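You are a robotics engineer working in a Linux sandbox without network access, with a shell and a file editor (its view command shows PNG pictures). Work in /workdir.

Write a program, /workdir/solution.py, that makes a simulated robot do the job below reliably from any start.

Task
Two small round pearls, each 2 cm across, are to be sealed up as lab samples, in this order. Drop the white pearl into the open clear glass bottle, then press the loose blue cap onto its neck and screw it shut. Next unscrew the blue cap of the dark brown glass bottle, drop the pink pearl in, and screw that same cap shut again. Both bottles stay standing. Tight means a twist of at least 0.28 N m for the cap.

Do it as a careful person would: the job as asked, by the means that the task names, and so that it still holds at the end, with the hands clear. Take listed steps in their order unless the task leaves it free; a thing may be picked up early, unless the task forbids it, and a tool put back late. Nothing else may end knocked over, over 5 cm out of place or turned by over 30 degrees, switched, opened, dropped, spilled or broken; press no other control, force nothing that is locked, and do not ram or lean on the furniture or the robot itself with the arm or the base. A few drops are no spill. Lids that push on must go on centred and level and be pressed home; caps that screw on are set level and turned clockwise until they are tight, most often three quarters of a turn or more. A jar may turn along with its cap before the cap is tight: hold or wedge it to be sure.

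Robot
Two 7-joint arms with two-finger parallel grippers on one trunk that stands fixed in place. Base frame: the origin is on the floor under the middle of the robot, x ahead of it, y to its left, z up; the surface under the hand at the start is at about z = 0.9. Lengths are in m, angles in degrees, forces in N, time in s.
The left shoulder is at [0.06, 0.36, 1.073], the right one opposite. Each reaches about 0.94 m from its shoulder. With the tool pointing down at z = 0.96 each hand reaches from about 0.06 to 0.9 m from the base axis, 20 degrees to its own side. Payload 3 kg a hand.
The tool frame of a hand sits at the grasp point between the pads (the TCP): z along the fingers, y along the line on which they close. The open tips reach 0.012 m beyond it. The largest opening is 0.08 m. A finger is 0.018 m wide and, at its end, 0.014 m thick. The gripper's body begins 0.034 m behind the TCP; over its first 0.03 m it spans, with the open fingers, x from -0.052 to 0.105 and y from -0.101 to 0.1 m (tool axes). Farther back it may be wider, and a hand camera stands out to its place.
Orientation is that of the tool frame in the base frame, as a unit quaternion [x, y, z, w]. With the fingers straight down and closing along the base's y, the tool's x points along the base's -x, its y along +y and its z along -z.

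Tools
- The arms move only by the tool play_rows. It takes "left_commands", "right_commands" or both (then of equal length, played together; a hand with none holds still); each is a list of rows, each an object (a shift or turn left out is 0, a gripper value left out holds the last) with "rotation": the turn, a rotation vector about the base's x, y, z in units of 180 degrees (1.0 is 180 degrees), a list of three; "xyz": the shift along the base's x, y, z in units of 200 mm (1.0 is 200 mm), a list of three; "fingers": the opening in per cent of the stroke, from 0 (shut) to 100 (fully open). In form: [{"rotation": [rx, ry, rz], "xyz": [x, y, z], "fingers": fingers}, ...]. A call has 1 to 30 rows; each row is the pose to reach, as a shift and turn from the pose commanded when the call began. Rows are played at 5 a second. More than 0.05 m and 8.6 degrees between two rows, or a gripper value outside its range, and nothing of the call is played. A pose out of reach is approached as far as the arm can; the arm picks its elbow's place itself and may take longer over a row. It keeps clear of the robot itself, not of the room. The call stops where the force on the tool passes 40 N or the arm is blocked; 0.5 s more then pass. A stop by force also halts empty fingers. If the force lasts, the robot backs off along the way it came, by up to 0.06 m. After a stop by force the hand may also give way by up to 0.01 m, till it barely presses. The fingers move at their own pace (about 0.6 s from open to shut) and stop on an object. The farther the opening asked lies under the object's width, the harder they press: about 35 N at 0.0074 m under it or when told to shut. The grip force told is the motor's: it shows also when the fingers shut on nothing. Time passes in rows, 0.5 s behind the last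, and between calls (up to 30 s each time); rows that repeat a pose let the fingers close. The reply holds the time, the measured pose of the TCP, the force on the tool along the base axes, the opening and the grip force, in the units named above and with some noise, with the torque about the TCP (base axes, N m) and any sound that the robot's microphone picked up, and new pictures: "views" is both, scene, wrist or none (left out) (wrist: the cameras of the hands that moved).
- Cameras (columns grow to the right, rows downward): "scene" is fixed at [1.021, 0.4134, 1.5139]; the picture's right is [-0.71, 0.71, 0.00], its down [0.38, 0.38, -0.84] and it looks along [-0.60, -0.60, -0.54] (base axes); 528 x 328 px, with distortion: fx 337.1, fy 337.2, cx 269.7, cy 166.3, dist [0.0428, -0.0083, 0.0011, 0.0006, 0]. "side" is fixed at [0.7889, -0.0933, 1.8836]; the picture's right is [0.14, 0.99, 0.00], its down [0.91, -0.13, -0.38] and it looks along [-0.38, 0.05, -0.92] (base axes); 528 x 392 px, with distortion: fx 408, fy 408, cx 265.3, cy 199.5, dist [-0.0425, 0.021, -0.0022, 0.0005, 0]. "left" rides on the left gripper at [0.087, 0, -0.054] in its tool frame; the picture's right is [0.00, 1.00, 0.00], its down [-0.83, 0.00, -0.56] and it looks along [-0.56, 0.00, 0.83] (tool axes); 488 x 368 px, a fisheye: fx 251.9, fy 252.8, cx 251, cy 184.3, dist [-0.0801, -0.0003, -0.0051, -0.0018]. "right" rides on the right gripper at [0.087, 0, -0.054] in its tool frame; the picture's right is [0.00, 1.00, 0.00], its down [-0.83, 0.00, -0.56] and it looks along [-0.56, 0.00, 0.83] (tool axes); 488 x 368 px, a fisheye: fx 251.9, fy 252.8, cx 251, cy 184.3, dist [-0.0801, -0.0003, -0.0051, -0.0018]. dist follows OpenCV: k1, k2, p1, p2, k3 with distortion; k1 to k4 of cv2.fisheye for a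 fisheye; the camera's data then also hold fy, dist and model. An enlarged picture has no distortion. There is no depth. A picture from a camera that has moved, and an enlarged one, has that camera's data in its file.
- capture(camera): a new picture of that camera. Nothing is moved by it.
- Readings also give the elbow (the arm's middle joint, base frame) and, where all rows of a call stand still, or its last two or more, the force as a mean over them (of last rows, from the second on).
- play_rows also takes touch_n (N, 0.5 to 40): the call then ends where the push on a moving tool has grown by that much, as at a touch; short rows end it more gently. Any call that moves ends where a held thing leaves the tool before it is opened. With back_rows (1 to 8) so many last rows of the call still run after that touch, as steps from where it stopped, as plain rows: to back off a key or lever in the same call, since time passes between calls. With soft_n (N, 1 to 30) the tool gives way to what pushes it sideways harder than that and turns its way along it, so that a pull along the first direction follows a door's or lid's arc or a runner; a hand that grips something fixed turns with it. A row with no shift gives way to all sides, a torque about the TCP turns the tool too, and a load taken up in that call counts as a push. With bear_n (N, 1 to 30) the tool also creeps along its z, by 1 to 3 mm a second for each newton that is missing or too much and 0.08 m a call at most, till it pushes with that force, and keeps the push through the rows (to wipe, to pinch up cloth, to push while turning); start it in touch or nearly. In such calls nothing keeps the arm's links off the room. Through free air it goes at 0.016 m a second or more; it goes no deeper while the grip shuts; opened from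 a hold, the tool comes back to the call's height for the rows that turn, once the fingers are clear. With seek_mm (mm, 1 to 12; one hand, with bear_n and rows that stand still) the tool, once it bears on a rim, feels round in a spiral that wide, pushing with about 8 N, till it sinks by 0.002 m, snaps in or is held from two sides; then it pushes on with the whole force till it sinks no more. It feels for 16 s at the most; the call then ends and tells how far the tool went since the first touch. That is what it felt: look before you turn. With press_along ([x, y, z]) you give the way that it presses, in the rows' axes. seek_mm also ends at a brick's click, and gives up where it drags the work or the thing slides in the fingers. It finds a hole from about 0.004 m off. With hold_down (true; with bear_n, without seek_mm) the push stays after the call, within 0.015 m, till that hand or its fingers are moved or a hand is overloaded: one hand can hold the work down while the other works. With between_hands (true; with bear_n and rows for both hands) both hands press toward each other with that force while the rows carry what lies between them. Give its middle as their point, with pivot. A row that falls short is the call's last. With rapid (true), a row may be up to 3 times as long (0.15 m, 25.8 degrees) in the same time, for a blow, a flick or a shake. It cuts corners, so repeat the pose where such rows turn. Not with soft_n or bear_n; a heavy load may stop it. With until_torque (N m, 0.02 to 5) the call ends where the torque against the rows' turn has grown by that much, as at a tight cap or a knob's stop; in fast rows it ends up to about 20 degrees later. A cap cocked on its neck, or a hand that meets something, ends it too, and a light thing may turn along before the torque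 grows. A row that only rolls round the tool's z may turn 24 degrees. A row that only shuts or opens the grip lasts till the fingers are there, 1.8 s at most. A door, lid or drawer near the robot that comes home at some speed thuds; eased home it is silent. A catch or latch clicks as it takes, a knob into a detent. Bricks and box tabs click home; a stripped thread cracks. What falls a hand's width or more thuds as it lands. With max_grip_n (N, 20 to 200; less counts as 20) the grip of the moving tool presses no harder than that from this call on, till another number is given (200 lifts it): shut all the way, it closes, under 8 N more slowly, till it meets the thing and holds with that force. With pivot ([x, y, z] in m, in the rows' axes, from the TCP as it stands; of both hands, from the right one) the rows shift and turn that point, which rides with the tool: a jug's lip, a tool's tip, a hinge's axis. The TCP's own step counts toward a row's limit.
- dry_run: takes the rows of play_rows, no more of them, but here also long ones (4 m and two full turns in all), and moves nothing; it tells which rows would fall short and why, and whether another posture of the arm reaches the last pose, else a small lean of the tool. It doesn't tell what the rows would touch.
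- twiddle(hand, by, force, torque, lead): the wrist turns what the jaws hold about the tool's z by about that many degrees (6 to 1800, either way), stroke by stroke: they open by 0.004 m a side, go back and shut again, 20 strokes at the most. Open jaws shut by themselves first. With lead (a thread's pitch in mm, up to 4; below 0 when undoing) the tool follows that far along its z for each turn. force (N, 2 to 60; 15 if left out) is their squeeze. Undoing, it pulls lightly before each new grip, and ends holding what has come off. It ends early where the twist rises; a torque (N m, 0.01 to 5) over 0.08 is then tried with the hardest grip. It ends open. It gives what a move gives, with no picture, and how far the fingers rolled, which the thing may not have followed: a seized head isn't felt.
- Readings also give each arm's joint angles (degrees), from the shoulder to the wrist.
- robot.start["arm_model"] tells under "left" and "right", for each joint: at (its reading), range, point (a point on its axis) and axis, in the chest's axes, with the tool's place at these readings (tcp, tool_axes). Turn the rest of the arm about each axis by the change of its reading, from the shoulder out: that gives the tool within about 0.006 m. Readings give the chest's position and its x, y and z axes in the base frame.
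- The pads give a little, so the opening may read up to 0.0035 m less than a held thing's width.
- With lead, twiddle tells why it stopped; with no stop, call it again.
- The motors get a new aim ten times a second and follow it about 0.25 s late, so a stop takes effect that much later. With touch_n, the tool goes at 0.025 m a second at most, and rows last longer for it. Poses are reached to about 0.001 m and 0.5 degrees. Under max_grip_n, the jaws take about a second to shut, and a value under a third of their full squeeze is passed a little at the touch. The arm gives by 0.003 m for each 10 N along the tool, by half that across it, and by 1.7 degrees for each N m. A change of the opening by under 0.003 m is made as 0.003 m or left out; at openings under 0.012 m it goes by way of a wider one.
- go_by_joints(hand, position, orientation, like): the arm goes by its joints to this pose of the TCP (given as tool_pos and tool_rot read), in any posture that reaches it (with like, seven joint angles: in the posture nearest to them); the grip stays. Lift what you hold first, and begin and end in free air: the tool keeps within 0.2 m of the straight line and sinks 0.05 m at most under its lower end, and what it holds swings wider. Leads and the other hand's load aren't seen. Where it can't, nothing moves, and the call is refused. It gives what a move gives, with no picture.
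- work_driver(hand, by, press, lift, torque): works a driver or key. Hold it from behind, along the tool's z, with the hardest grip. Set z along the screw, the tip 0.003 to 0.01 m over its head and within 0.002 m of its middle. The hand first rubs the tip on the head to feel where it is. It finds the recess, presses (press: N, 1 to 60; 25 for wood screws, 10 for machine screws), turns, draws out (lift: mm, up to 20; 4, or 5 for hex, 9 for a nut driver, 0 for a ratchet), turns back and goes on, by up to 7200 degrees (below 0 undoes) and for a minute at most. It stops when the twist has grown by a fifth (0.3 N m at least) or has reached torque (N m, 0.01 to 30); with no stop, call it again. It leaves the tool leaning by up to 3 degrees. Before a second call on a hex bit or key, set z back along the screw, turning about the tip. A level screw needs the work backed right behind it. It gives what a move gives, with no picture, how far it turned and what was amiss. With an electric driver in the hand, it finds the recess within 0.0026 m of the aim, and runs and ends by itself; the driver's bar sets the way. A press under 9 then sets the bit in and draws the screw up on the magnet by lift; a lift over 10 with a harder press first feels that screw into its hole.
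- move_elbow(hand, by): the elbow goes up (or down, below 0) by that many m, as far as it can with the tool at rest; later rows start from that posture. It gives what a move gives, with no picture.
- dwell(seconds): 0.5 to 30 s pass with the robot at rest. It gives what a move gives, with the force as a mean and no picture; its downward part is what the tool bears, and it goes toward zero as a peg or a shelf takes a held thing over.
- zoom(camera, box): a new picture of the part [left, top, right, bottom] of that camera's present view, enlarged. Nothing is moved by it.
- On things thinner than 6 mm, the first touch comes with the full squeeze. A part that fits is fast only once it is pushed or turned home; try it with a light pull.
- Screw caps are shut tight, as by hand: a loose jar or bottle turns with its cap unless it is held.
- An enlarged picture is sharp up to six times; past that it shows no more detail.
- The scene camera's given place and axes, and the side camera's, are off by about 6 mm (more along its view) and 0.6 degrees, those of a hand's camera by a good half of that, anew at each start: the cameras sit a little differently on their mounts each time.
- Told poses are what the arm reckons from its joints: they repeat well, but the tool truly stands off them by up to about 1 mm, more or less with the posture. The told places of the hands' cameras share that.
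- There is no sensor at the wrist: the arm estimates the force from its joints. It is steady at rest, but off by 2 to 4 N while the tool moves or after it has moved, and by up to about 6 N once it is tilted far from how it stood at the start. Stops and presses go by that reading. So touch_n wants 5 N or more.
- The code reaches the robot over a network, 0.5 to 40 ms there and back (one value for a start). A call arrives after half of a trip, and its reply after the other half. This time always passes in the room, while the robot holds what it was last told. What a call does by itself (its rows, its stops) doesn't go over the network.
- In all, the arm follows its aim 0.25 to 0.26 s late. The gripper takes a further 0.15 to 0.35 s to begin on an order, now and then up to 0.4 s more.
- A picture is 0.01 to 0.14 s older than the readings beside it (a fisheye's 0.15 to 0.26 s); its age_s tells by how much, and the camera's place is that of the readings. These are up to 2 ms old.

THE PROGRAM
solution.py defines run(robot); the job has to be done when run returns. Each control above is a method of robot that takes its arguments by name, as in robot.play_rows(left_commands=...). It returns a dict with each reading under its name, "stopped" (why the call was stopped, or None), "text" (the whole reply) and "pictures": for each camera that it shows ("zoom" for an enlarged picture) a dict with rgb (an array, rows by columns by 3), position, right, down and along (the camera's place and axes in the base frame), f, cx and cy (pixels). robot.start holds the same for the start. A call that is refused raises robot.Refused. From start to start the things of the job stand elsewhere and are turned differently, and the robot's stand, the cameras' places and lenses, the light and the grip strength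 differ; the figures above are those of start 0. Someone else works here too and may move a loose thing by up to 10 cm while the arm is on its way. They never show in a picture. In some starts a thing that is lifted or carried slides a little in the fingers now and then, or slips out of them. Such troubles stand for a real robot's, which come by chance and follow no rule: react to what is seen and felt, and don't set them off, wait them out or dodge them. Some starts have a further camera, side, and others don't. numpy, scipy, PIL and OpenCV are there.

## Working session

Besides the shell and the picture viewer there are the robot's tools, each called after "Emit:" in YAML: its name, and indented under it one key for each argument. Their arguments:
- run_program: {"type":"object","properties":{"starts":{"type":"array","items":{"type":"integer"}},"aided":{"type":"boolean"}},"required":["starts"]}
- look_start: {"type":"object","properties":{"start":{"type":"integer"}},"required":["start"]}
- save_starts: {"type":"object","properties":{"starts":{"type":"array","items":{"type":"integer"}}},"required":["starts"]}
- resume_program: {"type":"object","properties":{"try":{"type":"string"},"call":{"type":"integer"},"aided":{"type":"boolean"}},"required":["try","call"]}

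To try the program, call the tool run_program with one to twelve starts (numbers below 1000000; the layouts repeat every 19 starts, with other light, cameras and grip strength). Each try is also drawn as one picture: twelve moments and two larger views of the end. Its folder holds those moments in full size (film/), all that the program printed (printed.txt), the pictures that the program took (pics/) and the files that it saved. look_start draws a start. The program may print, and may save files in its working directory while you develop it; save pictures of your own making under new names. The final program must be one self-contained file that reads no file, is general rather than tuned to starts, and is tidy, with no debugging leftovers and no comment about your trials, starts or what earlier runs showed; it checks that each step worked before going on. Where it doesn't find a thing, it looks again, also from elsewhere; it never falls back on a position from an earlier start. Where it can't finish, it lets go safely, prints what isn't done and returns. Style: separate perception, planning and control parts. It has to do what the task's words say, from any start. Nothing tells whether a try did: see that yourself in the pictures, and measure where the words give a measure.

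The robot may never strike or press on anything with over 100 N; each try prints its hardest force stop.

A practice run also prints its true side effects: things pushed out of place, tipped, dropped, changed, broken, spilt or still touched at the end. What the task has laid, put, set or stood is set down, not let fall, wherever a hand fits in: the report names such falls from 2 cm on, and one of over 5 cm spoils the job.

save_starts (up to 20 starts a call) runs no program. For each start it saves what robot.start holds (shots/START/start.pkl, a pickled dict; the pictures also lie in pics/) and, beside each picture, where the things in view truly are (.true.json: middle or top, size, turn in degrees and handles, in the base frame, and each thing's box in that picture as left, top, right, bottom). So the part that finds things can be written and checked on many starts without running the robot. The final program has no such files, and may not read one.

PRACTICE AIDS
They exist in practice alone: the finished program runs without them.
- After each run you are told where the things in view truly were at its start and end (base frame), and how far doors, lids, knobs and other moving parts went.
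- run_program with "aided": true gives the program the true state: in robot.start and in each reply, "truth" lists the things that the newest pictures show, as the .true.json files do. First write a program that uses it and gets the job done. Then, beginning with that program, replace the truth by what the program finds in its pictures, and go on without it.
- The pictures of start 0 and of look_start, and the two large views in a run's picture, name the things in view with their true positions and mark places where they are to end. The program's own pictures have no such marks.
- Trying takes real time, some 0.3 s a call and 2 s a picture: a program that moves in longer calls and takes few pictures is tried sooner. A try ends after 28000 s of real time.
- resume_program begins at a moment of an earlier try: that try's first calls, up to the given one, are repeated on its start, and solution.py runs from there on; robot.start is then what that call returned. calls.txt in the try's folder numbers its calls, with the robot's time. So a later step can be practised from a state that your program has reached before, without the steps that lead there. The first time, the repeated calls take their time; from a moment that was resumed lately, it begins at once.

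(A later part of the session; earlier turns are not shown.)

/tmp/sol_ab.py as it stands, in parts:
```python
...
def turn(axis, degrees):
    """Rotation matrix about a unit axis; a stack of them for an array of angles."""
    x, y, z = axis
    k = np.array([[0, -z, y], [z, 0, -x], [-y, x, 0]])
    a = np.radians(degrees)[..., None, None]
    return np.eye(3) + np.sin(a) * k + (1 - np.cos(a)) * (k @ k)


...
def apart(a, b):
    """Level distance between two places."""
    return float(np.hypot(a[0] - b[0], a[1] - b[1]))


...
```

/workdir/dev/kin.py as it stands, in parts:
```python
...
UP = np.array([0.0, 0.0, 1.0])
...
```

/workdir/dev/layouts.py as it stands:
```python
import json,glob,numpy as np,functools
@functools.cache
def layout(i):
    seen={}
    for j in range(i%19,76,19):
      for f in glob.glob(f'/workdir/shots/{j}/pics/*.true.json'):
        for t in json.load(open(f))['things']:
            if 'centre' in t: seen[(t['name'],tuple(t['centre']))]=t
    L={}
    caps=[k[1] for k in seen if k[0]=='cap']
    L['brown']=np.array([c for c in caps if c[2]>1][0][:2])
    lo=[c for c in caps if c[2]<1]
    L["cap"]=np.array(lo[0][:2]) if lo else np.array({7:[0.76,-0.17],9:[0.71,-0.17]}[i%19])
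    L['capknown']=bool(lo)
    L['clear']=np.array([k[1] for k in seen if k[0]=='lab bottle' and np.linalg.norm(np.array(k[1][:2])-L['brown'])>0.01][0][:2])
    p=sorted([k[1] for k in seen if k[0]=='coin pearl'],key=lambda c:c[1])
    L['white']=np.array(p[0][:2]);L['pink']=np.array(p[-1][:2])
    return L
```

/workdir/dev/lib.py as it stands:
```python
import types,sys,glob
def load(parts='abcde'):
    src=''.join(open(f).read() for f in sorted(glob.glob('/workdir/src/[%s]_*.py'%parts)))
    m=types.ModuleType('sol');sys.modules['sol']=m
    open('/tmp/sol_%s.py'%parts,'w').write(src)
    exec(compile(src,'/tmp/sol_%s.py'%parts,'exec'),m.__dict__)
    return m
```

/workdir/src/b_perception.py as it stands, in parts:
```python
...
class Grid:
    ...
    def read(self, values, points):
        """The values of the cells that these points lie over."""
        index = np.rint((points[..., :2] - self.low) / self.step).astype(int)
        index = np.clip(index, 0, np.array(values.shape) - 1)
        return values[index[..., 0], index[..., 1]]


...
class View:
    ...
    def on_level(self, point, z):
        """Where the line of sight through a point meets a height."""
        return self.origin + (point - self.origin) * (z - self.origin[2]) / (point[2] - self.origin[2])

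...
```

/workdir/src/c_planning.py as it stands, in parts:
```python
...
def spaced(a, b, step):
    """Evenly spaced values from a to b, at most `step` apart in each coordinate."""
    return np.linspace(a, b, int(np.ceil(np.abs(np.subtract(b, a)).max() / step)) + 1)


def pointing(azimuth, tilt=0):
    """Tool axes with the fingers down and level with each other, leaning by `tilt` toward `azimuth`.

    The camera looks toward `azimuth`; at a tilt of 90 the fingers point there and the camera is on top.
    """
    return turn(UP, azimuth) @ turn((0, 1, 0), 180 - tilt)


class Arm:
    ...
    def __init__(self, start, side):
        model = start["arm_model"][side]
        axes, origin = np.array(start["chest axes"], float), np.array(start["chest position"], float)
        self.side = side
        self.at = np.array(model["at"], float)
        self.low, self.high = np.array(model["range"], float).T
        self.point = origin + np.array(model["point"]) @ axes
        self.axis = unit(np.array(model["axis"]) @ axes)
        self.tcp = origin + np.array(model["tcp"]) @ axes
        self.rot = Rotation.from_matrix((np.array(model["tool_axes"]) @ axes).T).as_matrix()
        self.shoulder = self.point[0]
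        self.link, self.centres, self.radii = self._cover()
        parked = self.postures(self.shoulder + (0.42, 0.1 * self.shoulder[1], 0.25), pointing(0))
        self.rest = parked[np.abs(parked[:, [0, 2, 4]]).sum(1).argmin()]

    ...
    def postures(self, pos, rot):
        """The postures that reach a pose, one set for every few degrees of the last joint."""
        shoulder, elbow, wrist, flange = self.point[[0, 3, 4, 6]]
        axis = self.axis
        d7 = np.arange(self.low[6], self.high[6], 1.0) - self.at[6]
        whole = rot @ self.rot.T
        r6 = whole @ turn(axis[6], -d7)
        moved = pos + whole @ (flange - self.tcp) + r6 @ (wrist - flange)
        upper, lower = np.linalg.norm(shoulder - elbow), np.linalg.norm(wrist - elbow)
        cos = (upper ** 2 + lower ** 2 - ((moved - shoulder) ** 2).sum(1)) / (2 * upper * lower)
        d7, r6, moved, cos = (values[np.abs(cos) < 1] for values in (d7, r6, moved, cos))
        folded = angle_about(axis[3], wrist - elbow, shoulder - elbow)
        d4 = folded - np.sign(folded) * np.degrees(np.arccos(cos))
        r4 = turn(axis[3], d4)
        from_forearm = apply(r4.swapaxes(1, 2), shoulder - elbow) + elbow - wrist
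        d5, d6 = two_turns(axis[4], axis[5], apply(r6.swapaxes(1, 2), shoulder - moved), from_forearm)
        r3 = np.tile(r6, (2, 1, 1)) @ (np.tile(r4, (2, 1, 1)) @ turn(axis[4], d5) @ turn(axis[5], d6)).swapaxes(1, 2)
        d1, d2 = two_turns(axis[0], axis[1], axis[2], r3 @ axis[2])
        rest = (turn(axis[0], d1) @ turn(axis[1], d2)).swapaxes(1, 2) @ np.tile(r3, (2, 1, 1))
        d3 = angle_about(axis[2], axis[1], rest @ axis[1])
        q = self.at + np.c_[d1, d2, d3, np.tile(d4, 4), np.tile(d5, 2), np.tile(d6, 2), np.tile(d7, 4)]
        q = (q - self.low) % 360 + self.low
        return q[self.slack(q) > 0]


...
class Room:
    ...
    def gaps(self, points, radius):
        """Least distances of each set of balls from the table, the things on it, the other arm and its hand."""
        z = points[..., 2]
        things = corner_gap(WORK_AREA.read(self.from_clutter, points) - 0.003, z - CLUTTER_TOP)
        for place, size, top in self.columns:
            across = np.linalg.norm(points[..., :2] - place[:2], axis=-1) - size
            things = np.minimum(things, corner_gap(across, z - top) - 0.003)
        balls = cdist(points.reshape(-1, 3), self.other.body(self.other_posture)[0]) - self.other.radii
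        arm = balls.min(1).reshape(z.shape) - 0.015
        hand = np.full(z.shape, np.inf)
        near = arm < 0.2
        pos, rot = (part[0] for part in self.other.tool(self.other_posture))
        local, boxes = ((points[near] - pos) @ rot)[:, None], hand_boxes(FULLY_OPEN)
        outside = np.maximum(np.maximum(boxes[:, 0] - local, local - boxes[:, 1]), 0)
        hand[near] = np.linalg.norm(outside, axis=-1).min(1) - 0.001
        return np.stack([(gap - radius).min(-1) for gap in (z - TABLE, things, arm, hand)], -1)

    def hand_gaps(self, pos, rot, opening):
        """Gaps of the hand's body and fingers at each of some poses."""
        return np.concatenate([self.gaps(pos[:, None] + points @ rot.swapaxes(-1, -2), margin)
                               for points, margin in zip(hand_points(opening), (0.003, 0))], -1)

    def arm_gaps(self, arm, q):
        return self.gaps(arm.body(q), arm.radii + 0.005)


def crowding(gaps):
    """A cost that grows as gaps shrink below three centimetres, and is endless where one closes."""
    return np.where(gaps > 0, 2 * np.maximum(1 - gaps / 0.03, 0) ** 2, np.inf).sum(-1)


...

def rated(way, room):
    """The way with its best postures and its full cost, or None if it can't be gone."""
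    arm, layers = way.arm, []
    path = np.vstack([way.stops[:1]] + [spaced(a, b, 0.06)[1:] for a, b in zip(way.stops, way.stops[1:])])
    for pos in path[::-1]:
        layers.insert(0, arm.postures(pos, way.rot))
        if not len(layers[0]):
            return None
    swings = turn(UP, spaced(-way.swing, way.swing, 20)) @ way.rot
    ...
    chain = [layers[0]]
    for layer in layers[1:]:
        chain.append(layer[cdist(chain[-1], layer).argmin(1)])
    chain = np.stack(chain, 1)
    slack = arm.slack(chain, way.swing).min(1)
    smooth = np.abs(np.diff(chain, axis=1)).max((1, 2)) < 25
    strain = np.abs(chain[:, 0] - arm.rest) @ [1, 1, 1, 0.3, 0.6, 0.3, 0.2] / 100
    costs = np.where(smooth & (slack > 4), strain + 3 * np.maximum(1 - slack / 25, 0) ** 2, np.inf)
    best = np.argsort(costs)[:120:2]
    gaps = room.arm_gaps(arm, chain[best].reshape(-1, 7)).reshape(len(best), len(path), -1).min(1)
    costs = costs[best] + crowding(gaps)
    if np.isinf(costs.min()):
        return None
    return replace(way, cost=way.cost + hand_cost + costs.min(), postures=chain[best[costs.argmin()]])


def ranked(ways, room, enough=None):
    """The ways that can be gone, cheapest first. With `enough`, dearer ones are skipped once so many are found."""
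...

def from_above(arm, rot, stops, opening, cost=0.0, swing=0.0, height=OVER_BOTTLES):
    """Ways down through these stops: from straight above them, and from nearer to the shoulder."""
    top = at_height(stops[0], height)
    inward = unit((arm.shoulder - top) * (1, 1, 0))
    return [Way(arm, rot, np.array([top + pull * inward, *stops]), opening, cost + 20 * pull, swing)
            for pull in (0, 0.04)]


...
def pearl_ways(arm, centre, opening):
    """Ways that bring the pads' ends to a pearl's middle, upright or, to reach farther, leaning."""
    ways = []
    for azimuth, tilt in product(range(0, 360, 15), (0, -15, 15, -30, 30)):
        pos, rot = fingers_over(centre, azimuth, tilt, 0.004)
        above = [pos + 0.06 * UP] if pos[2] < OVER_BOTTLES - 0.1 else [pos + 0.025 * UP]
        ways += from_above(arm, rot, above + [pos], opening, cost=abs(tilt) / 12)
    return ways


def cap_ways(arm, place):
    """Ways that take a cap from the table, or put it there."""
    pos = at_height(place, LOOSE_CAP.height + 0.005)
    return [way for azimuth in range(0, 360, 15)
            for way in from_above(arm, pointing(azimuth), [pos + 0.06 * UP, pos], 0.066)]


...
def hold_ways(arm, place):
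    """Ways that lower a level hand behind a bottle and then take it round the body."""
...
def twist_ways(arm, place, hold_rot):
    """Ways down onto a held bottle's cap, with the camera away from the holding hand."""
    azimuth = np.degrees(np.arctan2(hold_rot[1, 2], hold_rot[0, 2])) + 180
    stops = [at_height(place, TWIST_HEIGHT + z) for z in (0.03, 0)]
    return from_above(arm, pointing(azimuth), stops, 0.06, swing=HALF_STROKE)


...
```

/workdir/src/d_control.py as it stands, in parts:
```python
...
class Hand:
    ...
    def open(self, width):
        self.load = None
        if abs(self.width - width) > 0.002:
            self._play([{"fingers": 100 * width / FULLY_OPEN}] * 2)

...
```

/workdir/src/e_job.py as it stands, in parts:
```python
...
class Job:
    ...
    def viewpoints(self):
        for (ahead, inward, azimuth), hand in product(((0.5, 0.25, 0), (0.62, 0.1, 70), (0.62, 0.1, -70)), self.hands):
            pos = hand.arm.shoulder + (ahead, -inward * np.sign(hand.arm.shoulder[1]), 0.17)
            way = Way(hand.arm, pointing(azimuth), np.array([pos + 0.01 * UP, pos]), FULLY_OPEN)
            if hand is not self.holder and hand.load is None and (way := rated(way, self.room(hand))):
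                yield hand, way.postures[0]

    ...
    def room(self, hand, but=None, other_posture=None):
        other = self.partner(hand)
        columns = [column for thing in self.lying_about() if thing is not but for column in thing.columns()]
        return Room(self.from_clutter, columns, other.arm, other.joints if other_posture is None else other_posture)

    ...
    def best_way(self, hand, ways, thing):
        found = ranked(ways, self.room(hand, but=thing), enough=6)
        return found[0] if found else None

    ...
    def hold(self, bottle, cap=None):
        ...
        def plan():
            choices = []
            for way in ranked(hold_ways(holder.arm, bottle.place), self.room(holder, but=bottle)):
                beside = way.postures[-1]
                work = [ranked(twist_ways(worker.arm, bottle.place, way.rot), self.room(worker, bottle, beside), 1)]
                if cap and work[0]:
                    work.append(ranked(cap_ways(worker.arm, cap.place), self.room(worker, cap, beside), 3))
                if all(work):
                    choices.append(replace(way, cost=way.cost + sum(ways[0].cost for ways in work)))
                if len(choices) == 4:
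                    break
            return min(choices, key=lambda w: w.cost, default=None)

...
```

View /workdir/view/a.png

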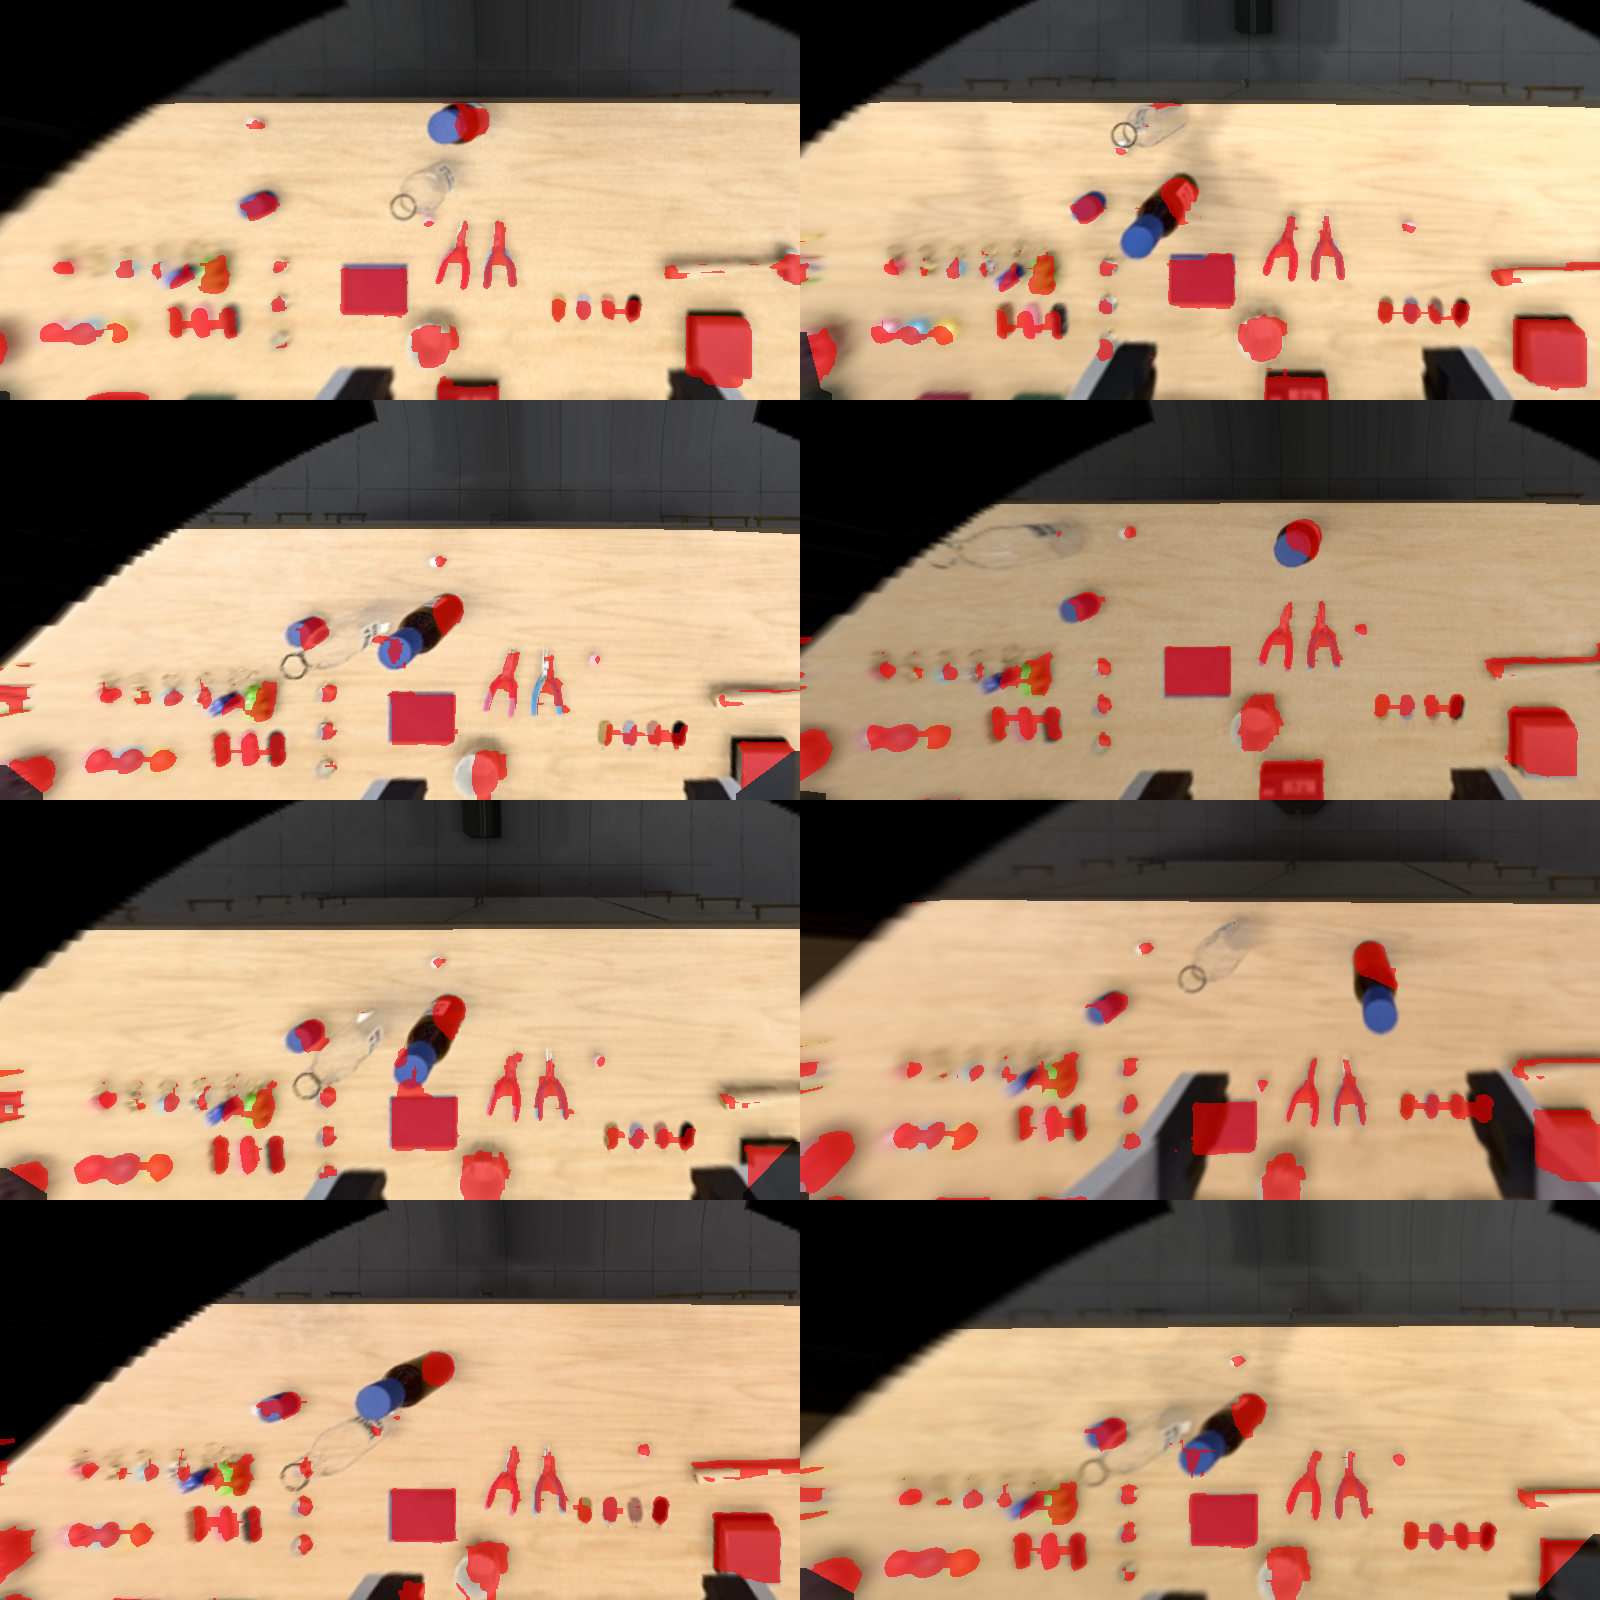

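```bash
cd /workdir/src; python3 - <<'E'
s=open('c_planning.py').read()
s=s.replace('''    """Tool axes with the fingers down and level with each other, leaning by `tilt` toward `azimuth`.

    The camera looks toward `azimuth`; at a tilt of 90 the fingers point there and the camera is on top.
    """
    return turn(UP, azimuth) @ turn((0, 1, 0), 180 - tilt)
''','''    """Tool axes with the camera out toward `azimuth` and the fingers down, or tilted up that way (90 is level)."""
    return turn(UP, azimuth + 180) @ turn((0, 1, 0), 180 + tilt)
''')
s=s.replace("self.postures(self.shoulder + (0.42, 0.1 * self.shoulder[1], 0.25), pointing(0))","self.postures(self.shoulder + (0.42, 0.1 * self.shoulder[1], 0.25), pointing(180))")
s=s.replace("azimuth = np.degrees(np.arctan2(hold_rot[1, 2], hold_rot[0, 2])) + 180","azimuth = np.degrees(np.arctan2(hold_rot[1, 2], hold_rot[0, 2]))")
s=s.replace("np.arange(self.low[6], self.high[6], 1.0)","np.arange(self.low[6], self.high[6], 2.0)")
s=s.replace("best = np.argsort(costs)[:120:2]","best = np.argsort(costs)[:60:2]")
open('c_planning.py','w').write(s)
s=open('e_job.py').read()
s=s.replace("((0.5, 0.25, 0), (0.62, 0.1, 70), (0.62, 0.1, -70))","((0.5, 0.25, 180), (0.62, 0.1, 110), (0.62, 0.1, 250))")
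open('e_job.py','w').write(s)
E
cd ../dev; python3 -m cProfile -s tottime fake.py 0 2>&1 | head -24 | cut -c1-400
```

```text
== 0 Both pearls are sealed in their bottles.
   r:white az60 t0 c2.4 (5s) | r:clear az30 t0 c0.8 | l:clear az180 t85 c11.2 h32 a16/30/274 (5s) | r:loose az165 t0 c4.8 | r:clear az179 t0 c2.8 | r:brown az180 t85 c6.3 h109 a16/206/206 | l:brown az179 t0 c2.8 | l:pink  az-45 t0 c3.1 (3s) | l:brown az-30 t0 c0.9 (3s) | r:brown az180 t85 c8.3 h90 a16/189/206 (6s) | l:brown az-105 t0 c2.0 | l:brown az179 t0 c2.8 calls 154 t 33
         14611777 function calls (14595376 primitive calls) in 33.909 seconds

   Ordered by: internal time

   ncalls  tottime  percall  cumtime  percall filename:lineno(function)
   246853    5.917    0.000    5.917    0.000 {method 'reduce' of 'numpy.ufunc' objects}
    13192    3.391    0.000    3.391    0.000 {built-in method scipy.spatial._distance_pybind.cdist_euclidean}
   198812    2.997    0.000    3.670    0.000 sol_abcde.py:45(turn)
     8623    2.950    0.000   18.270    0.002 sol_abcde.py:543(gaps)
     8263    2.070    0.000   11.622    0.001 sol_abcde.py:480(postures)
    47201    1.494    0.000    1.494    0.000 sol_abcde.py:526(corner_gap)
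    20738    1.244    0.000    4.609    0.000 sol_abcde.py:453(links)
    66104    0.988    0.000    3.015    0.000 numeric.py:1556(cross)
    16526    0.881    0.000    4.820    0.000 sol_abcde.py:393(two_turns)
   396638    0.694    0.000    1.093    0.000 numeric.py:1420(normalize_axis_tuple)
    49578    0.652    0.000    3.326    0.000 sol_abcde.py:387(angle_about)
    98212    0.595    0.000    2.653    0.000 _linalg.py:2623(norm)
     8623    0.550    0.000    0.941    0.000 sol_abcde.py:86(read)
   111631    0.525    0.000    0.939    0.000 _shape_base_impl.py:1211(tile)
   171754    0.502    0.000    0.502    0.000 {built-in method numpy._core._multiarray_umath.c_einsum}
   198318    0.492    0.000    1.805    0.000 numeric.py:1482(moveaxis)
    51475    0.397    0.000    0.452    0.000 shape_base.py:380(stack)
```

```bash
cd /workdir/src; python3 - <<'E'
s=open('c_planning.py').read()
a=s.index('def rated(');b=s.index('def from_above')
s=s[:a]+'''def posture_chains(way):
    """Each posture at the way's first stop, with those that the arm passes from there by the least joint motion."""
    path = np.vstack([way.stops[:1]] + [spaced(a, b, 0.06)[1:] for a, b in zip(way.stops, way.stops[1:])])
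    chain = []
    for pos in path:
        postures = way.arm.postures(pos, way.rot)
        if not len(postures):
            return np.empty((0, len(path), 7))
        chain.append(postures[cdist(chain[-1], postures).argmin(1)] if chain else postures)
    chains = np.stack(chain, 1)
    return chains[np.abs(np.diff(chains, axis=1)).max((1, 2)) < 25]


def rated(way, room, limit=np.inf):
    """The way with its best postures and its full cost. None if it can't be gone, or only above the limit."""
    arm, chains = way.arm, posture_chains(way)
    slack = arm.slack(chains, way.swing).min(1)
    strain = np.abs(chains[:, 0] - arm.rest) @ [1, 1, 1, 0.3, 0.6, 0.3, 0.2] / 100
    costs = way.cost + np.where(slack > 4, strain + 3 * np.maximum(1 - slack / 25, 0) ** 2, np.inf)
    if not (costs < limit).any():
        return None
    path = np.vstack([spaced(a, b, 0.03) for a, b in zip(way.stops, way.stops[1:])])
    swings = turn(UP, spaced(-way.swing, way.swing, 20)) @ way.rot
    costs += crowding(np.minimum(room.hand_gaps(path, way.rot, way.opening).min(0),
                                 room.hand_gaps(way.stops[-1:], swings, way.opening).min(0)))
    best = [k for k in np.argsort(costs)[:60:2] if costs[k] < limit]
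    if not best:
        return None
    gaps = room.arm_gaps(arm, chains[best].reshape(-1, 7)).reshape(len(best), chains.shape[1], -1)
    costs = costs[best] + crowding(gaps.min(1))
    return replace(way, cost=costs.min(), postures=chains[best[costs.argmin()]]) if costs.min() < limit else None


def cheapest(ways, room, count=1):
    """Up to `count` ways that can be gone, the cheapest first."""
    found = []
    for way in sorted(ways, key=lambda w: w.cost):
        limit = found[-1].cost if len(found) == count else np.inf
        if way.cost < limit and (way := rated(way, room, limit)):
            found = sorted(found + [way], key=lambda w: w.cost)[:count]
    return found


'''+s[b:]
s=s.replace('''    return np.stack([(gap - radius).min(-1) for gap in (z - TABLE, things, arm, hand)], -1)''','''    return np.stack([(gap - radius).min(-1) for gap in (z - TABLE, things, arm, hand)], -1)''')
s=s.replace('''    """Ways that bring the pads' ends to a pearl's middle, upright or, to reach farther, leaning."""
    ways = []
    for azimuth, tilt in product(range(0, 360, 15), (0, -15, 15, -30, 30)):''','''    """Ways that bring the pads' ends to a pearl's middle, upright or, to reach farther, leaning."""
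    ways = []
    for azimuth, tilt in product(range(0, 360, 15), (0, 15, -15, 30)):''')
open('c_planning.py','w').write(s)
s=open('e_job.py').read()
s=s.replace('''        found = ranked(ways, self.room(hand, but=thing), enough=6)
        return found[0] if found else None''','''        return next(iter(cheapest(ways, self.room(hand, but=thing))), None)''')
s=s.replace("for way in ranked(hold_ways(holder.arm, bottle.place), self.room(holder, but=bottle)):","for way in cheapest(hold_ways(holder.arm, bottle.place), self.room(holder, but=bottle), count=30):")
s=s.replace("ranked(twist_ways(worker.arm, bottle.place, way.rot), self.room(worker, bottle, beside), 1)","cheapest(twist_ways(worker.arm, bottle.place, way.rot), self.room(worker, bottle, beside))")
s=s.replace("ranked(cap_ways(worker.arm, cap.place), self.room(worker, cap, beside), 3)","cheapest(cap_ways(worker.arm, cap.place), self.room(worker, cap, beside))")
open('e_job.py','w').write(s)
E
cd ../dev; export OMP_NUM_THREADS=1 OPENBLAS_NUM_THREADS=1; (python3 fake.py 0 1 2 3 4 5 6 7 8 9 > /tmp/f1.txt 2>&1 &  python3 fake.py 10 11 12 13 14 15 16 17 18 > /tmp/f2.txt 2>&1; wait); cat /tmp/f1.txt /tmp/f2.txt
```

```text
== 0 Both pearls are sealed in their bottles.
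   r:white az60 t0 c2.4 | r:clear az30 t0 c0.8 | l:clear az180 t85 c11.2 h32 a16/30/274 (4s) | r:loose az165 t0 c4.8 | r:clear az179 t0 c2.8 | r:brown az180 t85 c6.3 h109 a16/206/206 | l:brown az179 t0 c2.8 | l:pink  az-45 t0 c3.1 | l:brown az-30 t0 c0.9 | r:brown az180 t85 c8.3 h90 a16/189/206 (3s) | l:brown az-105 t0 c2.0 | l:brown az179 t0 c2.8 calls 154 t 14
== 1 Trying to screw the loose cap onto the clear bottle: the left hand has no free way to the clear bottle.
Not done: screw the loose cap onto the clear bottle; unscrew the brown bottle's cap; drop the pink pearl into the brown bottle; screw the brown bottle shut again.
   r:white az14 t0 c2.1 | r:clear az30 t0 c1.3 calls 28 t 3
== 2 Both pearls are sealed in their bottles.
   r:white az14 t0 c2.5 | r:clear az30 t0 c1.3 | l:clear az160 t85 c9.4 h55 a16/82/227 (3s) | r:loose az0 t0 c2.3 | r:clear az159 t0 c3.4 | l:brown az-170 t85 c6.4 h52 a16/124/273 | r:brown az-169 t0 c3.0 | l:pink  az-14 t0 c2.6 | l:brown az-45 t0 c0.9 | r:brown az-175 t85 c8.3 h56 a16/93/346 (3s) | l:brown az-90 t0 c2.0 | l:brown az-174 t0 c2.8 calls 162 t 15
== 3 Both pearls are sealed in their bottles.
   r:white az14 t0 c2.5 | r:clear az14 t0 c0.4 | l:clear az155 t85 c8.5 h42 a16/144/167 (5s) | r:loose az75 t0 c2.3 | r:clear az154 t0 c2.3 | r:brown az-149 t85 c6.9 h21 a16/99/213 | l:brown az-149 t0 c2.7 | l:pink  az75 t0 c3.9 | l:brown az0 t0 c0.7 | r:brown az-149 t85 c8.9 h29 a16/131/213 | l:brown az-30 t0 c2.1 | l:brown az-149 t0 c2.7 calls 152 t 14
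== 4 Both pearls are sealed in their bottles.
   r:white az14 t0 c2.4 | r:clear az44 t0 c1.1 | l:clear az119 t85 c8.1 h27 a16/39/446 (4s) | r:loose az60 t0 c2.2 | r:clear az120 t0 c2.9 | r:brown az-155 t85 c7.7 h68 a16/12/203 | l:brown az-154 t0 c3.0 | l:pink  az-14 t15 c6.4 | l:brown az-14 t0 c0.9 | r:brown az-155 t85 c10.4 h52 a16/12/203 (3s) | l:brown az165 t0 c2.6 | l:brown az-154 t0 c3.0 calls 158 t 13
== 5 Both pearls are sealed in their bottles.
   r:white az14 t0 c2.1 | r:clear az44 t0 c0.8 | l:clear az-175 t85 c8.3 h107 a16/212/271 (3s) | r:loose az14 t0 c2.1 | r:clear az-174 t0 c2.8 | r:brown az-85 t85 c11.1 h2 a16/8/506 | l:brown az-85 t0 c3.6 | l:pink  az14 t0 c2.5 | l:brown az-30 t0 c1.8 | r:brown az-85 t85 c13.1 h2 a16/8/506 | l:brown az-45 t0 c2.0 | l:brown az-85 t0 c3.6 calls 152 t 11
== 6 Both pearls are sealed in their bottles.
   r:white az89 t0 c3.0 | r:clear az30 t0 c1.5 | l:clear az105 t85 c8.5 h31 a16/130/406 (4s) | r:loose az30 t0 c2.0 | r:clear az105 t0 c3.3 | l:brown az105 t85 c7.4 h8 a16/58/454 | r:brown az105 t0 c2.8 | l:pink  az-14 t0 c2.4 | l:brown az-30 t0 c1.2 | l:brown az105 t85 c9.4 h8 a16/58/454 (3s) | r:brown az30 t0 c1.9 | r:brown az105 t0 c2.8 calls 153 t 15
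== 7 Both pearls are sealed in their bottles.
   r:white az14 t0 c4.1 | r:clear az30 t0 c1.4 | l:clear az180 t85 c12.6 h3 a16/87/330 (8s) | r:loose az119 t0 c4.1 | r:clear az179 t0 c3.4 | r:brown az-175 t85 c6.7 h23 a16/120/306 | l:brown az-174 t0 c3.0 | l:pink  az-45 t0 c3.4 | l:brown az-14 t0 c1.0 | r:brown az-170 t85 c9.7 h15 a16/108/315 (7s) | l:brown az-135 t0 c2.7 | l:brown az-169 t0 c3.0 calls 159 t 22
== 8 Both pearls are sealed in their bottles.
   r:white az14 t0 c2.2 | r:clear az44 t0 c0.9 | l:clear az-175 t85 c10.4 h13 a16/87/301 (5s) | r:loose az119 t0 c3.3 | r:clear az-175 t0 c3.0 | r:brown az-165 t85 c6.7 h43 a16/142/215 | l:brown az-164 t0 c3.0 | l:pink  az75 t0 c3.7 | l:brown az-14 t0 c1.4 | r:brown az-160 t85 c8.8 h47 a16/142/238 (4s) | l:brown az-75 t0 c2.0 | l:brown az-159 t0 c3.2 calls 158 t 16
== 9 Both pearls are sealed in their bottles.
   r:white az89 t0 c2.7 | r:clear az30 t0 c0.8 | l:clear az90 t85 c8.6 h63 a16/43/404 (4s) | r:loose az119 t0 c2.9 | r:clear az90 t0 c2.5 | r:brown az-165 t85 c6.8 h48 a16/43/268 | l:brown az-164 t0 c2.8 | l:pink  az14 t0 c2.7 | l:brown az-14 t0 c0.8 | r:brown az-170 t85 c12.6 h36 a15/66/229 (4s) | l:brown az150 t0 c4.7 | l:brown az-170 t0 c3.0 calls 153 t 16
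== 10 Both pearls are sealed in their bottles.
   r:white az119 t15 c4.4 | r:clear az30 t0 c0.6 | l:clear az90 t85 c9.4 h51 a16/54/347 (4s) | r:loose az135 t0 c3.7 | r:clear az90 t0 c2.3 | r:brown az-80 t85 c5.8 h29 a16/74/286 | l:brown az-80 t0 c2.2 | l:pink  az30 t15 c7.3 | l:brown az-14 t0 c0.4 | r:brown az-95 t85 c8.3 h38 a16/54/263 (3s) | l:brown az-135 t0 c2.4 | l:brown az-95 t0 c2.2 calls 154 t 16
== 11 Both pearls are sealed in their bottles.
   r:white az104 t0 c3.5 | r:clear az30 t0 c1.0 | l:clear az-160 t85 c11.7 h6 a15/44/263 (3s) | r:loose az119 t0 c2.5 | r:clear az-160 t0 c4.1 | r:brown az-115 t85 c8.1 h0 a16/40/369 | l:brown az-115 t0 c2.5 | l:pink  az0 t0 c3.3 | l:brown az-30 t0 c0.7 | r:brown az-115 t85 c10.0 h0 a16/40/369 (4s) | l:brown az-59 t0 c1.9 | l:brown az-115 t0 c2.5 calls 158 t 15
== 12 Both pearls are sealed in their bottles.
   r:white az30 t0 c2.5 | r:clear az14 t0 c0.5 | l:clear az170 t85 c8.9 h42 a16/143/147 (4s) | r:loose az-59 t0 c2.7 | r:clear az169 t0 c2.6 | r:brown az-165 t85 c6.2 h50 a16/137/271 | l:brown az-164 t0 c2.6 | l:pink  az60 t0 c4.5 | l:brown az-30 t0 c0.7 | r:brown az-175 t85 c8.8 h44 a16/145/230 (3s) | l:brown az0 t0 c2.6 | l:brown az-174 t0 c2.7 calls 157 t 14
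== 13 Both pearls are sealed in their bottles.
   r:white az44 t0 c2.4 | r:clear az14 t0 c0.4 | l:clear az155 t85 c8.3 h107 a16/131/165 (4s) | r:loose az44 t0 c2.2 | r:clear az154 t0 c2.3 | l:brown az-175 t85 c6.3 h58 a16/151/292 | r:brown az-174 t0 c2.9 | l:pink  az0 t0 c2.4 | l:brown az-45 t0 c1.0 | l:brown az-175 t85 c8.5 h58 a16/151/292 (4s) | r:brown az104 t0 c2.2 | r:brown az-174 t0 c2.9 calls 154 t 15
== 14 Both pearls are sealed in their bottles.
   r:white az150 t0 c3.9 | r:clear az44 t0 c1.1 | l:clear az50 t85 c7.6 h70 a16/37/429 (4s) | r:loose az-14 t0 c2.1 | r:clear az50 t0 c2.3 | r:brown az-160 t85 c6.1 h37 a16/108/191 | l:brown az-159 t0 c2.4 | l:pink  az-14 t0 c3.5 | l:brown az-14 t0 c0.5 | r:brown az-160 t85 c8.2 h37 a16/108/191 (3s) | l:brown az-45 t0 c2.1 | l:brown az-159 t0 c2.4 calls 157 t 15
== 15 Both pearls are sealed in their bottles.
   r:white az14 t0 c2.5 | r:clear az44 t0 c0.9 | l:clear az-170 t85 c8.3 h52 a16/152/287 (4s) | r:loose az30 t0 c2.1 | r:clear az-169 t0 c3.0 | r:brown az165 t85 c9.4 h12 a11/109/129 | l:brown az164 t0 c4.5 | l:pink  az0 t0 c2.5 | l:brown az-14 t0 c0.6 | r:brown az165 t85 c12.2 h12 a11/109/129 (3s) | l:brown az-14 t0 c2.7 | l:brown az164 t0 c4.5 calls 157 t 14
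== 16 Both pearls are sealed in their bottles.
   r:white az30 t0 c2.3 | r:clear az30 t0 c1.1 | l:clear az115 t85 c8.4 h59 a16/125/446 (4s) | r:loose az75 t0 c2.2 | r:clear az115 t0 c2.9 | l:brown az-149 t85 c10.2 h4 a15/103/251 | r:brown az-149 t0 c4.9 | l:pink  az60 t0 c5.3 | l:brown az-30 t0 c1.3 | l:brown az-149 t85 c13.9 h4 a15/95/251 (6s) | r:brown az119 t0 c3.6 | r:brown az-149 t0 c4.9 calls 160 t 25
== 17 Both pearls are sealed in their bottles.
   r:white az60 t0 c2.9 | r:clear az14 t0 c0.5 | l:clear az160 t85 c8.8 h80 a16/189/192 (3s) | r:loose az165 t0 c2.6 | r:clear az159 t0 c2.5 | r:brown az-100 t85 c6.6 h35 a16/108/300 | l:brown az-100 t0 c3.1 | l:pink  az-75 t0 c2.7 | l:brown az-30 t0 c0.5 | r:brown az-100 t85 c8.3 h35 a16/108/300 (3s) | l:brown az-14 t0 c1.7 | l:brown az-100 t0 c3.1 calls 154 t 16
== 18 Trying to screw the loose cap onto the clear bottle: the left hand has no free way to the clear bottle.
Not done: screw the loose cap onto the clear bottle; unscrew the brown bottle's cap; drop the pink pearl into the brown bottle; screw the brown bottle shut again.
   r:white az75 t0 c3.8 | r:clear az44 t0 c1.7 calls 27 t 7
```

```bash
cd /workdir; cat > dev/tail.py <<'E'


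# development logging
import pickle as _pk, time as _tm, traceback as _tb
_LOG = open("log.txt", "w")
_ST = {"n": 0, "truth": [], "t": 0, "looks": []}
_NAMES = {id(WHITE_PEARL): "white", id(PINK_PEARL): "pink", id(LOOSE_CAP): "cap", id(CAPPED_BOTTLE): "capped", id(OPEN_BOTTLE): "mouth"}
def _log(*a):
    print("[%d %.0fs]" % (_ST["n"], _ST["t"]), *a, file=_LOG, flush=True)
def _true(place, names):
    c = [t for t in _ST["truth"] if "centre" in t and t["name"] in names]
    return min(c, key=lambda t: apart(t["centre"], place), default=None)
class _Spy:
    def __init__(s, robot):
        s._r = robot; s.start = robot.start; s.Refused = robot.Refused
    def __getattr__(s, name):
        def call(**kw):
            try:
                r = getattr(s._r, name)(**kw)
            except s.Refused as e:
                _log("REFUSED", name, e); raise
            _ST["n"] += 1; _ST["t"] = r.get("time_s", _ST["t"])
            if "truth" in r: _ST["truth"] = r["truth"]
            for t in r.get("truth", []):
                if "centre" in t and t["name"] in ("cap", "lab bottle", "coin pearl"): _ST.setdefault("seen", []).append((_ST["n"], t["name"], t["centre"], t["tilt"], t["yaw"]))
            if name in ("play_rows", "go_by_joints"):
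                h = kw.get("hand") or ("left" if "left_commands" in kw else "right")
                R = Rotation.from_quat(r[h + "_tool_rot"]).as_matrix()
                opt = {k: v for k, v in kw.items() if k not in ("hand", "position", "orientation", "like", "left_commands", "right_commands")}
                _log(name[:2], h[0], r[h + "_tool_pos"], "yaw %.1f" % np.degrees(np.arctan2(-R[0, 1], R[1, 1])), "F", r[h + "_wrist_force"], "Tz", r["left_ft_torque"][2], r["right_ft_torque"][2], "w", r[h + "_width"], "g", r[h + "_grasp_force"],
                     "q", np.round(r[h + "_joint angles"]).astype(int).tolist(), ("like %s" % np.round(kw["like"]).astype(int).tolist()) if "like" in kw else "", opt or "", r.get("heard") or "", ("STOP " + r["stopped"][:150]) if r["stopped"] else "",
                     {k: v for k, v in r.items() if "short" in k or "seek" in k or "sank" in k} or "")
            return r
        return call
def _wrap(cls, name, show=None):
    f = getattr(cls, name)
    def g(self, *a, **k):
        _log(">>", name, *[x.name if isinstance(x, Thing) else x.side for x in a if isinstance(x, (Thing, Hand))])
        r = f(self, *a, **k)
        if show: _log("<<", name, show(self, r, *a))
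        return r
    setattr(cls, name, g)
for _n in ("survey", "pick", "put_down", "drop", "hold", "close", "seat", "uncap", "let_go", "shift", "relay", "right_cap"):
    if hasattr(Job, _n): _wrap(Job, _n)
_wrap(Job, "calibrate", lambda s, r, h: "%s %s" % ((h.mount[:3] * 1000).round(1), np.degrees(h.mount[3:]).round(2)))
_wrap(Job, "stroke", lambda s, r, *a: "%.2f %s" % (r, [(t["name"][:3], t["centre"], t["yaw"], t["tilt"]) for t in (_true(s.held.place, [n]) for n in ("cap", "lab bottle")) if t]))
_wrap(Job, "approach", lambda s, r, *a: "cost %.1f" % r.cost)
_measure, _fit, _cal = measure, fit_outline, calibrate
def measure(view, look, expected, within):
    c = _measure(view, look, expected, within)
    n = _NAMES.get(id(look), "?")
    t = _true(expected, {"white": ["coin pearl"], "pink": ["coin pearl"], "mouth": ["lab bottle"]}.get(n, ["cap"]))
    _ST["looks"].append(dict(call=_ST["n"], picture=view.picture, origin=view.origin, axes=view.axes, look=n, expected=expected, within=within, found=c, truth=t))
    p = None if c is None else view.on_level(c, look.height)
    _log("see", n, "exp", np.round(expected[:2], 4), "range %.2f" % np.linalg.norm(view.origin - expected), "NONE" if c is None else "%s dz %.1f" % (p[:2].round(4), 1000 * (c[2] - look.height)),
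         "" if t is None else "true %s tilt %s" % (t["centre"], t["tilt"]), "" if t is None or c is None else "ERR %s" % (1000 * (p[:2] - t["centre"][:2])).round(1))
    return c
def fit_outline(view, look, centre, rot=np.eye(3), hinge=None):
    r = _fit(view, look, centre, rot, hinge)
    if hinge is not None:
        t = _true(centre, ["cap"])
        _ST["looks"].append(dict(call=_ST["n"], picture=view.picture, origin=view.origin, axes=view.axes, look="inhand", expected=centre, rot=rot, found=r, truth=t))
        _log("inhand", "NONE" if r is None else "%s tool %s lean %.1f" % (r[0].round(4), (1000 * (r[0] - centre) @ rot).round(1), np.degrees(np.arcsin(rot[:, 0] @ r[1][:, 2]))), "" if t is None else "true %s tilt %s" % (t["centre"], t["tilt"]))
    return r
_print = print
def run(robot):
    import builtins
    def both(*a, **k):
        _print(*a, **k)
        if "file" not in k: _log("PRINT", *a)
    globals()["print"] = both
    t0 = _tm.time()
    try:
        Job(_Spy(robot)).run()
    except Exception:
        both(_tb.format_exc())
    for l in _ST["looks"]:
        l["picture"] = {k: v for k, v in l["picture"].items()}
        l["picture"]["rgb"] = cv2.imencode(".png", l["picture"]["rgb"])[1]
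    _pk.dump(_ST, open("looks.pkl", "wb"))
    _print("calls", _ST["n"], "robot time", _ST["t"], "real %.0f" % (_tm.time() - t0))
E
cat > build.sh <<'E'
#!/bin/bash
cd /workdir
if [ "$1" = final ]; then cat src/[a-e]_*.py > solution.py; else cat src/[a-e]_*.py dev/tail.py $2 > solution.py; fi
python3 -m py_compile solution.py && wc -l solution.py
E
chmod +x build.sh; ./build.sh
```

```text
1320 solution.py
```

Emit:
run_program:
  starts: [3]
  aided: true

```text
start 3: the program ran to its end; ended at 2 s after 4 calls; force stops 0; side effects: none; picture: runs/013_start3/film.png
truly, at the start (base frame, m): coin pearl middle [0.605, -0.115, 0.906], turned 147.0 degrees; lab bottle top [0.569, -0.324, 0.905], turned 48.0 degrees; lab bottle middle [0.569, -0.324, 0.968], turned 48.0 degrees; lab bottle middle [0.625, 0.354, 0.968], turned -88.0 degrees; coin pearl middle [0.651, 0.25, 0.906], turned 90.0 degrees; lab bottle top [0.625, 0.354, 0.905], turned -88.0 degrees; cap middle [0.625, 0.354, 1.029], turned -88.0 degrees; cap middle [0.71, -0.22, 0.913], turned 90.0 degrees
truly, at the end (base frame, m): coin pearl middle [0.605, -0.115, 0.906], turned 147.0 degrees; lab bottle top [0.569, -0.324, 0.905], turned 48.0 degrees; lab bottle middle [0.569, -0.324, 0.968], turned 48.0 degrees; lab bottle middle [0.625, 0.354, 0.968], turned -88.0 degrees; coin pearl middle [0.651, 0.25, 0.906], turned 90.0 degrees; lab bottle top [0.625, 0.354, 0.905], turned -88.0 degrees; cap middle [0.625, 0.354, 1.029], turned -88.0 degrees; cap middle [0.71, -0.22, 0.913], turned 90.0 degrees
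Traceback (most recent call last):
  File "solution.py", line 1313, in run
    Job(_Spy(robot)).run()
    ~~~~~~~~~~~~~~~~~~~~^^
  File "solution.py", line 892, in run
    if not self.attempt(what, step):
           ~~~~~~~~~~~~^^^^^^^^^^^^
  File "solution.py", line 902, in attempt
    step()
    ~~~~^^
  File "solution.py", line 1044, in prepare
    self.survey([thing for thing in self.things if thing.on_table])
    ~~~~~~~~~~~^^^^^^^^^^^^^^^^^^^^^^^^^^^^^^^^^^^^^^^^^^^^^^^^^^^^
  File "solution.py", line 1278, in g
    r = f(self, *a, **k)
  File "solution.py", line 942, in survey
    if thing.on_table and thing is not self.held and not self.spot(thing, views)]
                                                         ~~~~~~~~~^^^^^^^^^^^^^^
  File "solution.py", line 967, in spot
    for place, clearest in likely_places(views, look):
                           ~~~~~~~~~~~~~^^^^^^^^^^^^^
  File "solution.py", line 264, in likely_places
    clearest = [views[k] for k in np.argsort(-maps[:, i, j]) if maps[k, i, j] > look.least_likeness]
                ~~~~~^^^
KeyError: np.int64(1)

calls 4 robot time 2.1 real 4
```

```bash
cd /workdir; sed -i 's/likely_places(views, look):/likely_places(list(views), look):/' src/e_job.py; ./build.sh; wc -l src/*
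```

```text
1320 solution.py
   68 src/a_head.py
  306 src/b_perception.py
  342 src/c_planning.py
  122 src/d_control.py
  401 src/e_job.py
 1239 total
```

Emit:
run_program:
  starts: [3]
  aided: true

```text
start 3: the program ran to its end; ended at 805 s after 618 calls; force stops 0; side effects: none; picture: runs/014_start3/film.png
truly, at the start (base frame, m): coin pearl middle [0.605, -0.115, 0.906], turned 147.0 degrees; lab bottle top [0.569, -0.324, 0.905], turned 48.0 degrees; lab bottle middle [0.569, -0.324, 0.968], turned 48.0 degrees; lab bottle middle [0.625, 0.354, 0.968], turned -88.0 degrees; coin pearl middle [0.651, 0.25, 0.906], turned 90.0 degrees; lab bottle top [0.625, 0.354, 0.905], turned -88.0 degrees; cap middle [0.625, 0.354, 1.029], turned -88.0 degrees; cap middle [0.71, -0.22, 0.913], turned 90.0 degrees
truly, at the end (base frame, m): coin pearl middle [0.599, -0.366, 0.911], turned 123.0 degrees; lab bottle top [0.601, -0.364, 0.905], turned 65.0 degrees; lab bottle middle [0.601, -0.364, 0.968], turned 65.0 degrees; lab bottle middle [0.625, 0.354, 0.968], turned -88.0 degrees; coin pearl middle [0.651, 0.25, 0.906], turned 90.0 degrees; lab bottle top [0.625, 0.354, 0.905], turned -88.0 degrees; cap middle [0.625, 0.354, 1.029], turned -88.0 degrees
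truly, parts that move: round-nose pliers moving handle turns from 0 (shut) to 30 (open) degrees: 5 at the start, 5 to 5 on the way, 5 at the end; flat-nose pliers moving handle turns from 0 (shut) to 30 (open) degrees: 5 at the start, 5 to 5 on the way, 5 at the end
Trying to find the things and check the hand cameras: the right camera's views of the clear bottle disagree.
Trying to screw the loose cap onto the clear bottle: the cap does not go down over the neck.
Trying to screw the loose cap onto the clear bottle: the cap does not go down over the neck.
Trying to screw the loose cap onto the clear bottle: the cap does not go down over the neck.
Trying to screw the loose cap onto the clear bottle: the cap does not go down over the neck.
Trying to screw the loose cap onto the clear bottle: the right hand did not reach its place.
Trying to screw the loose cap onto the clear bottle: the cap does not go down over the neck.
Not done: screw the loose cap onto the clear bottle; unscrew the brown bottle's cap; drop the pink pearl into the brown bottle; screw the brown bottle shut again.
calls 618 robot time 805.2 real 1694
```

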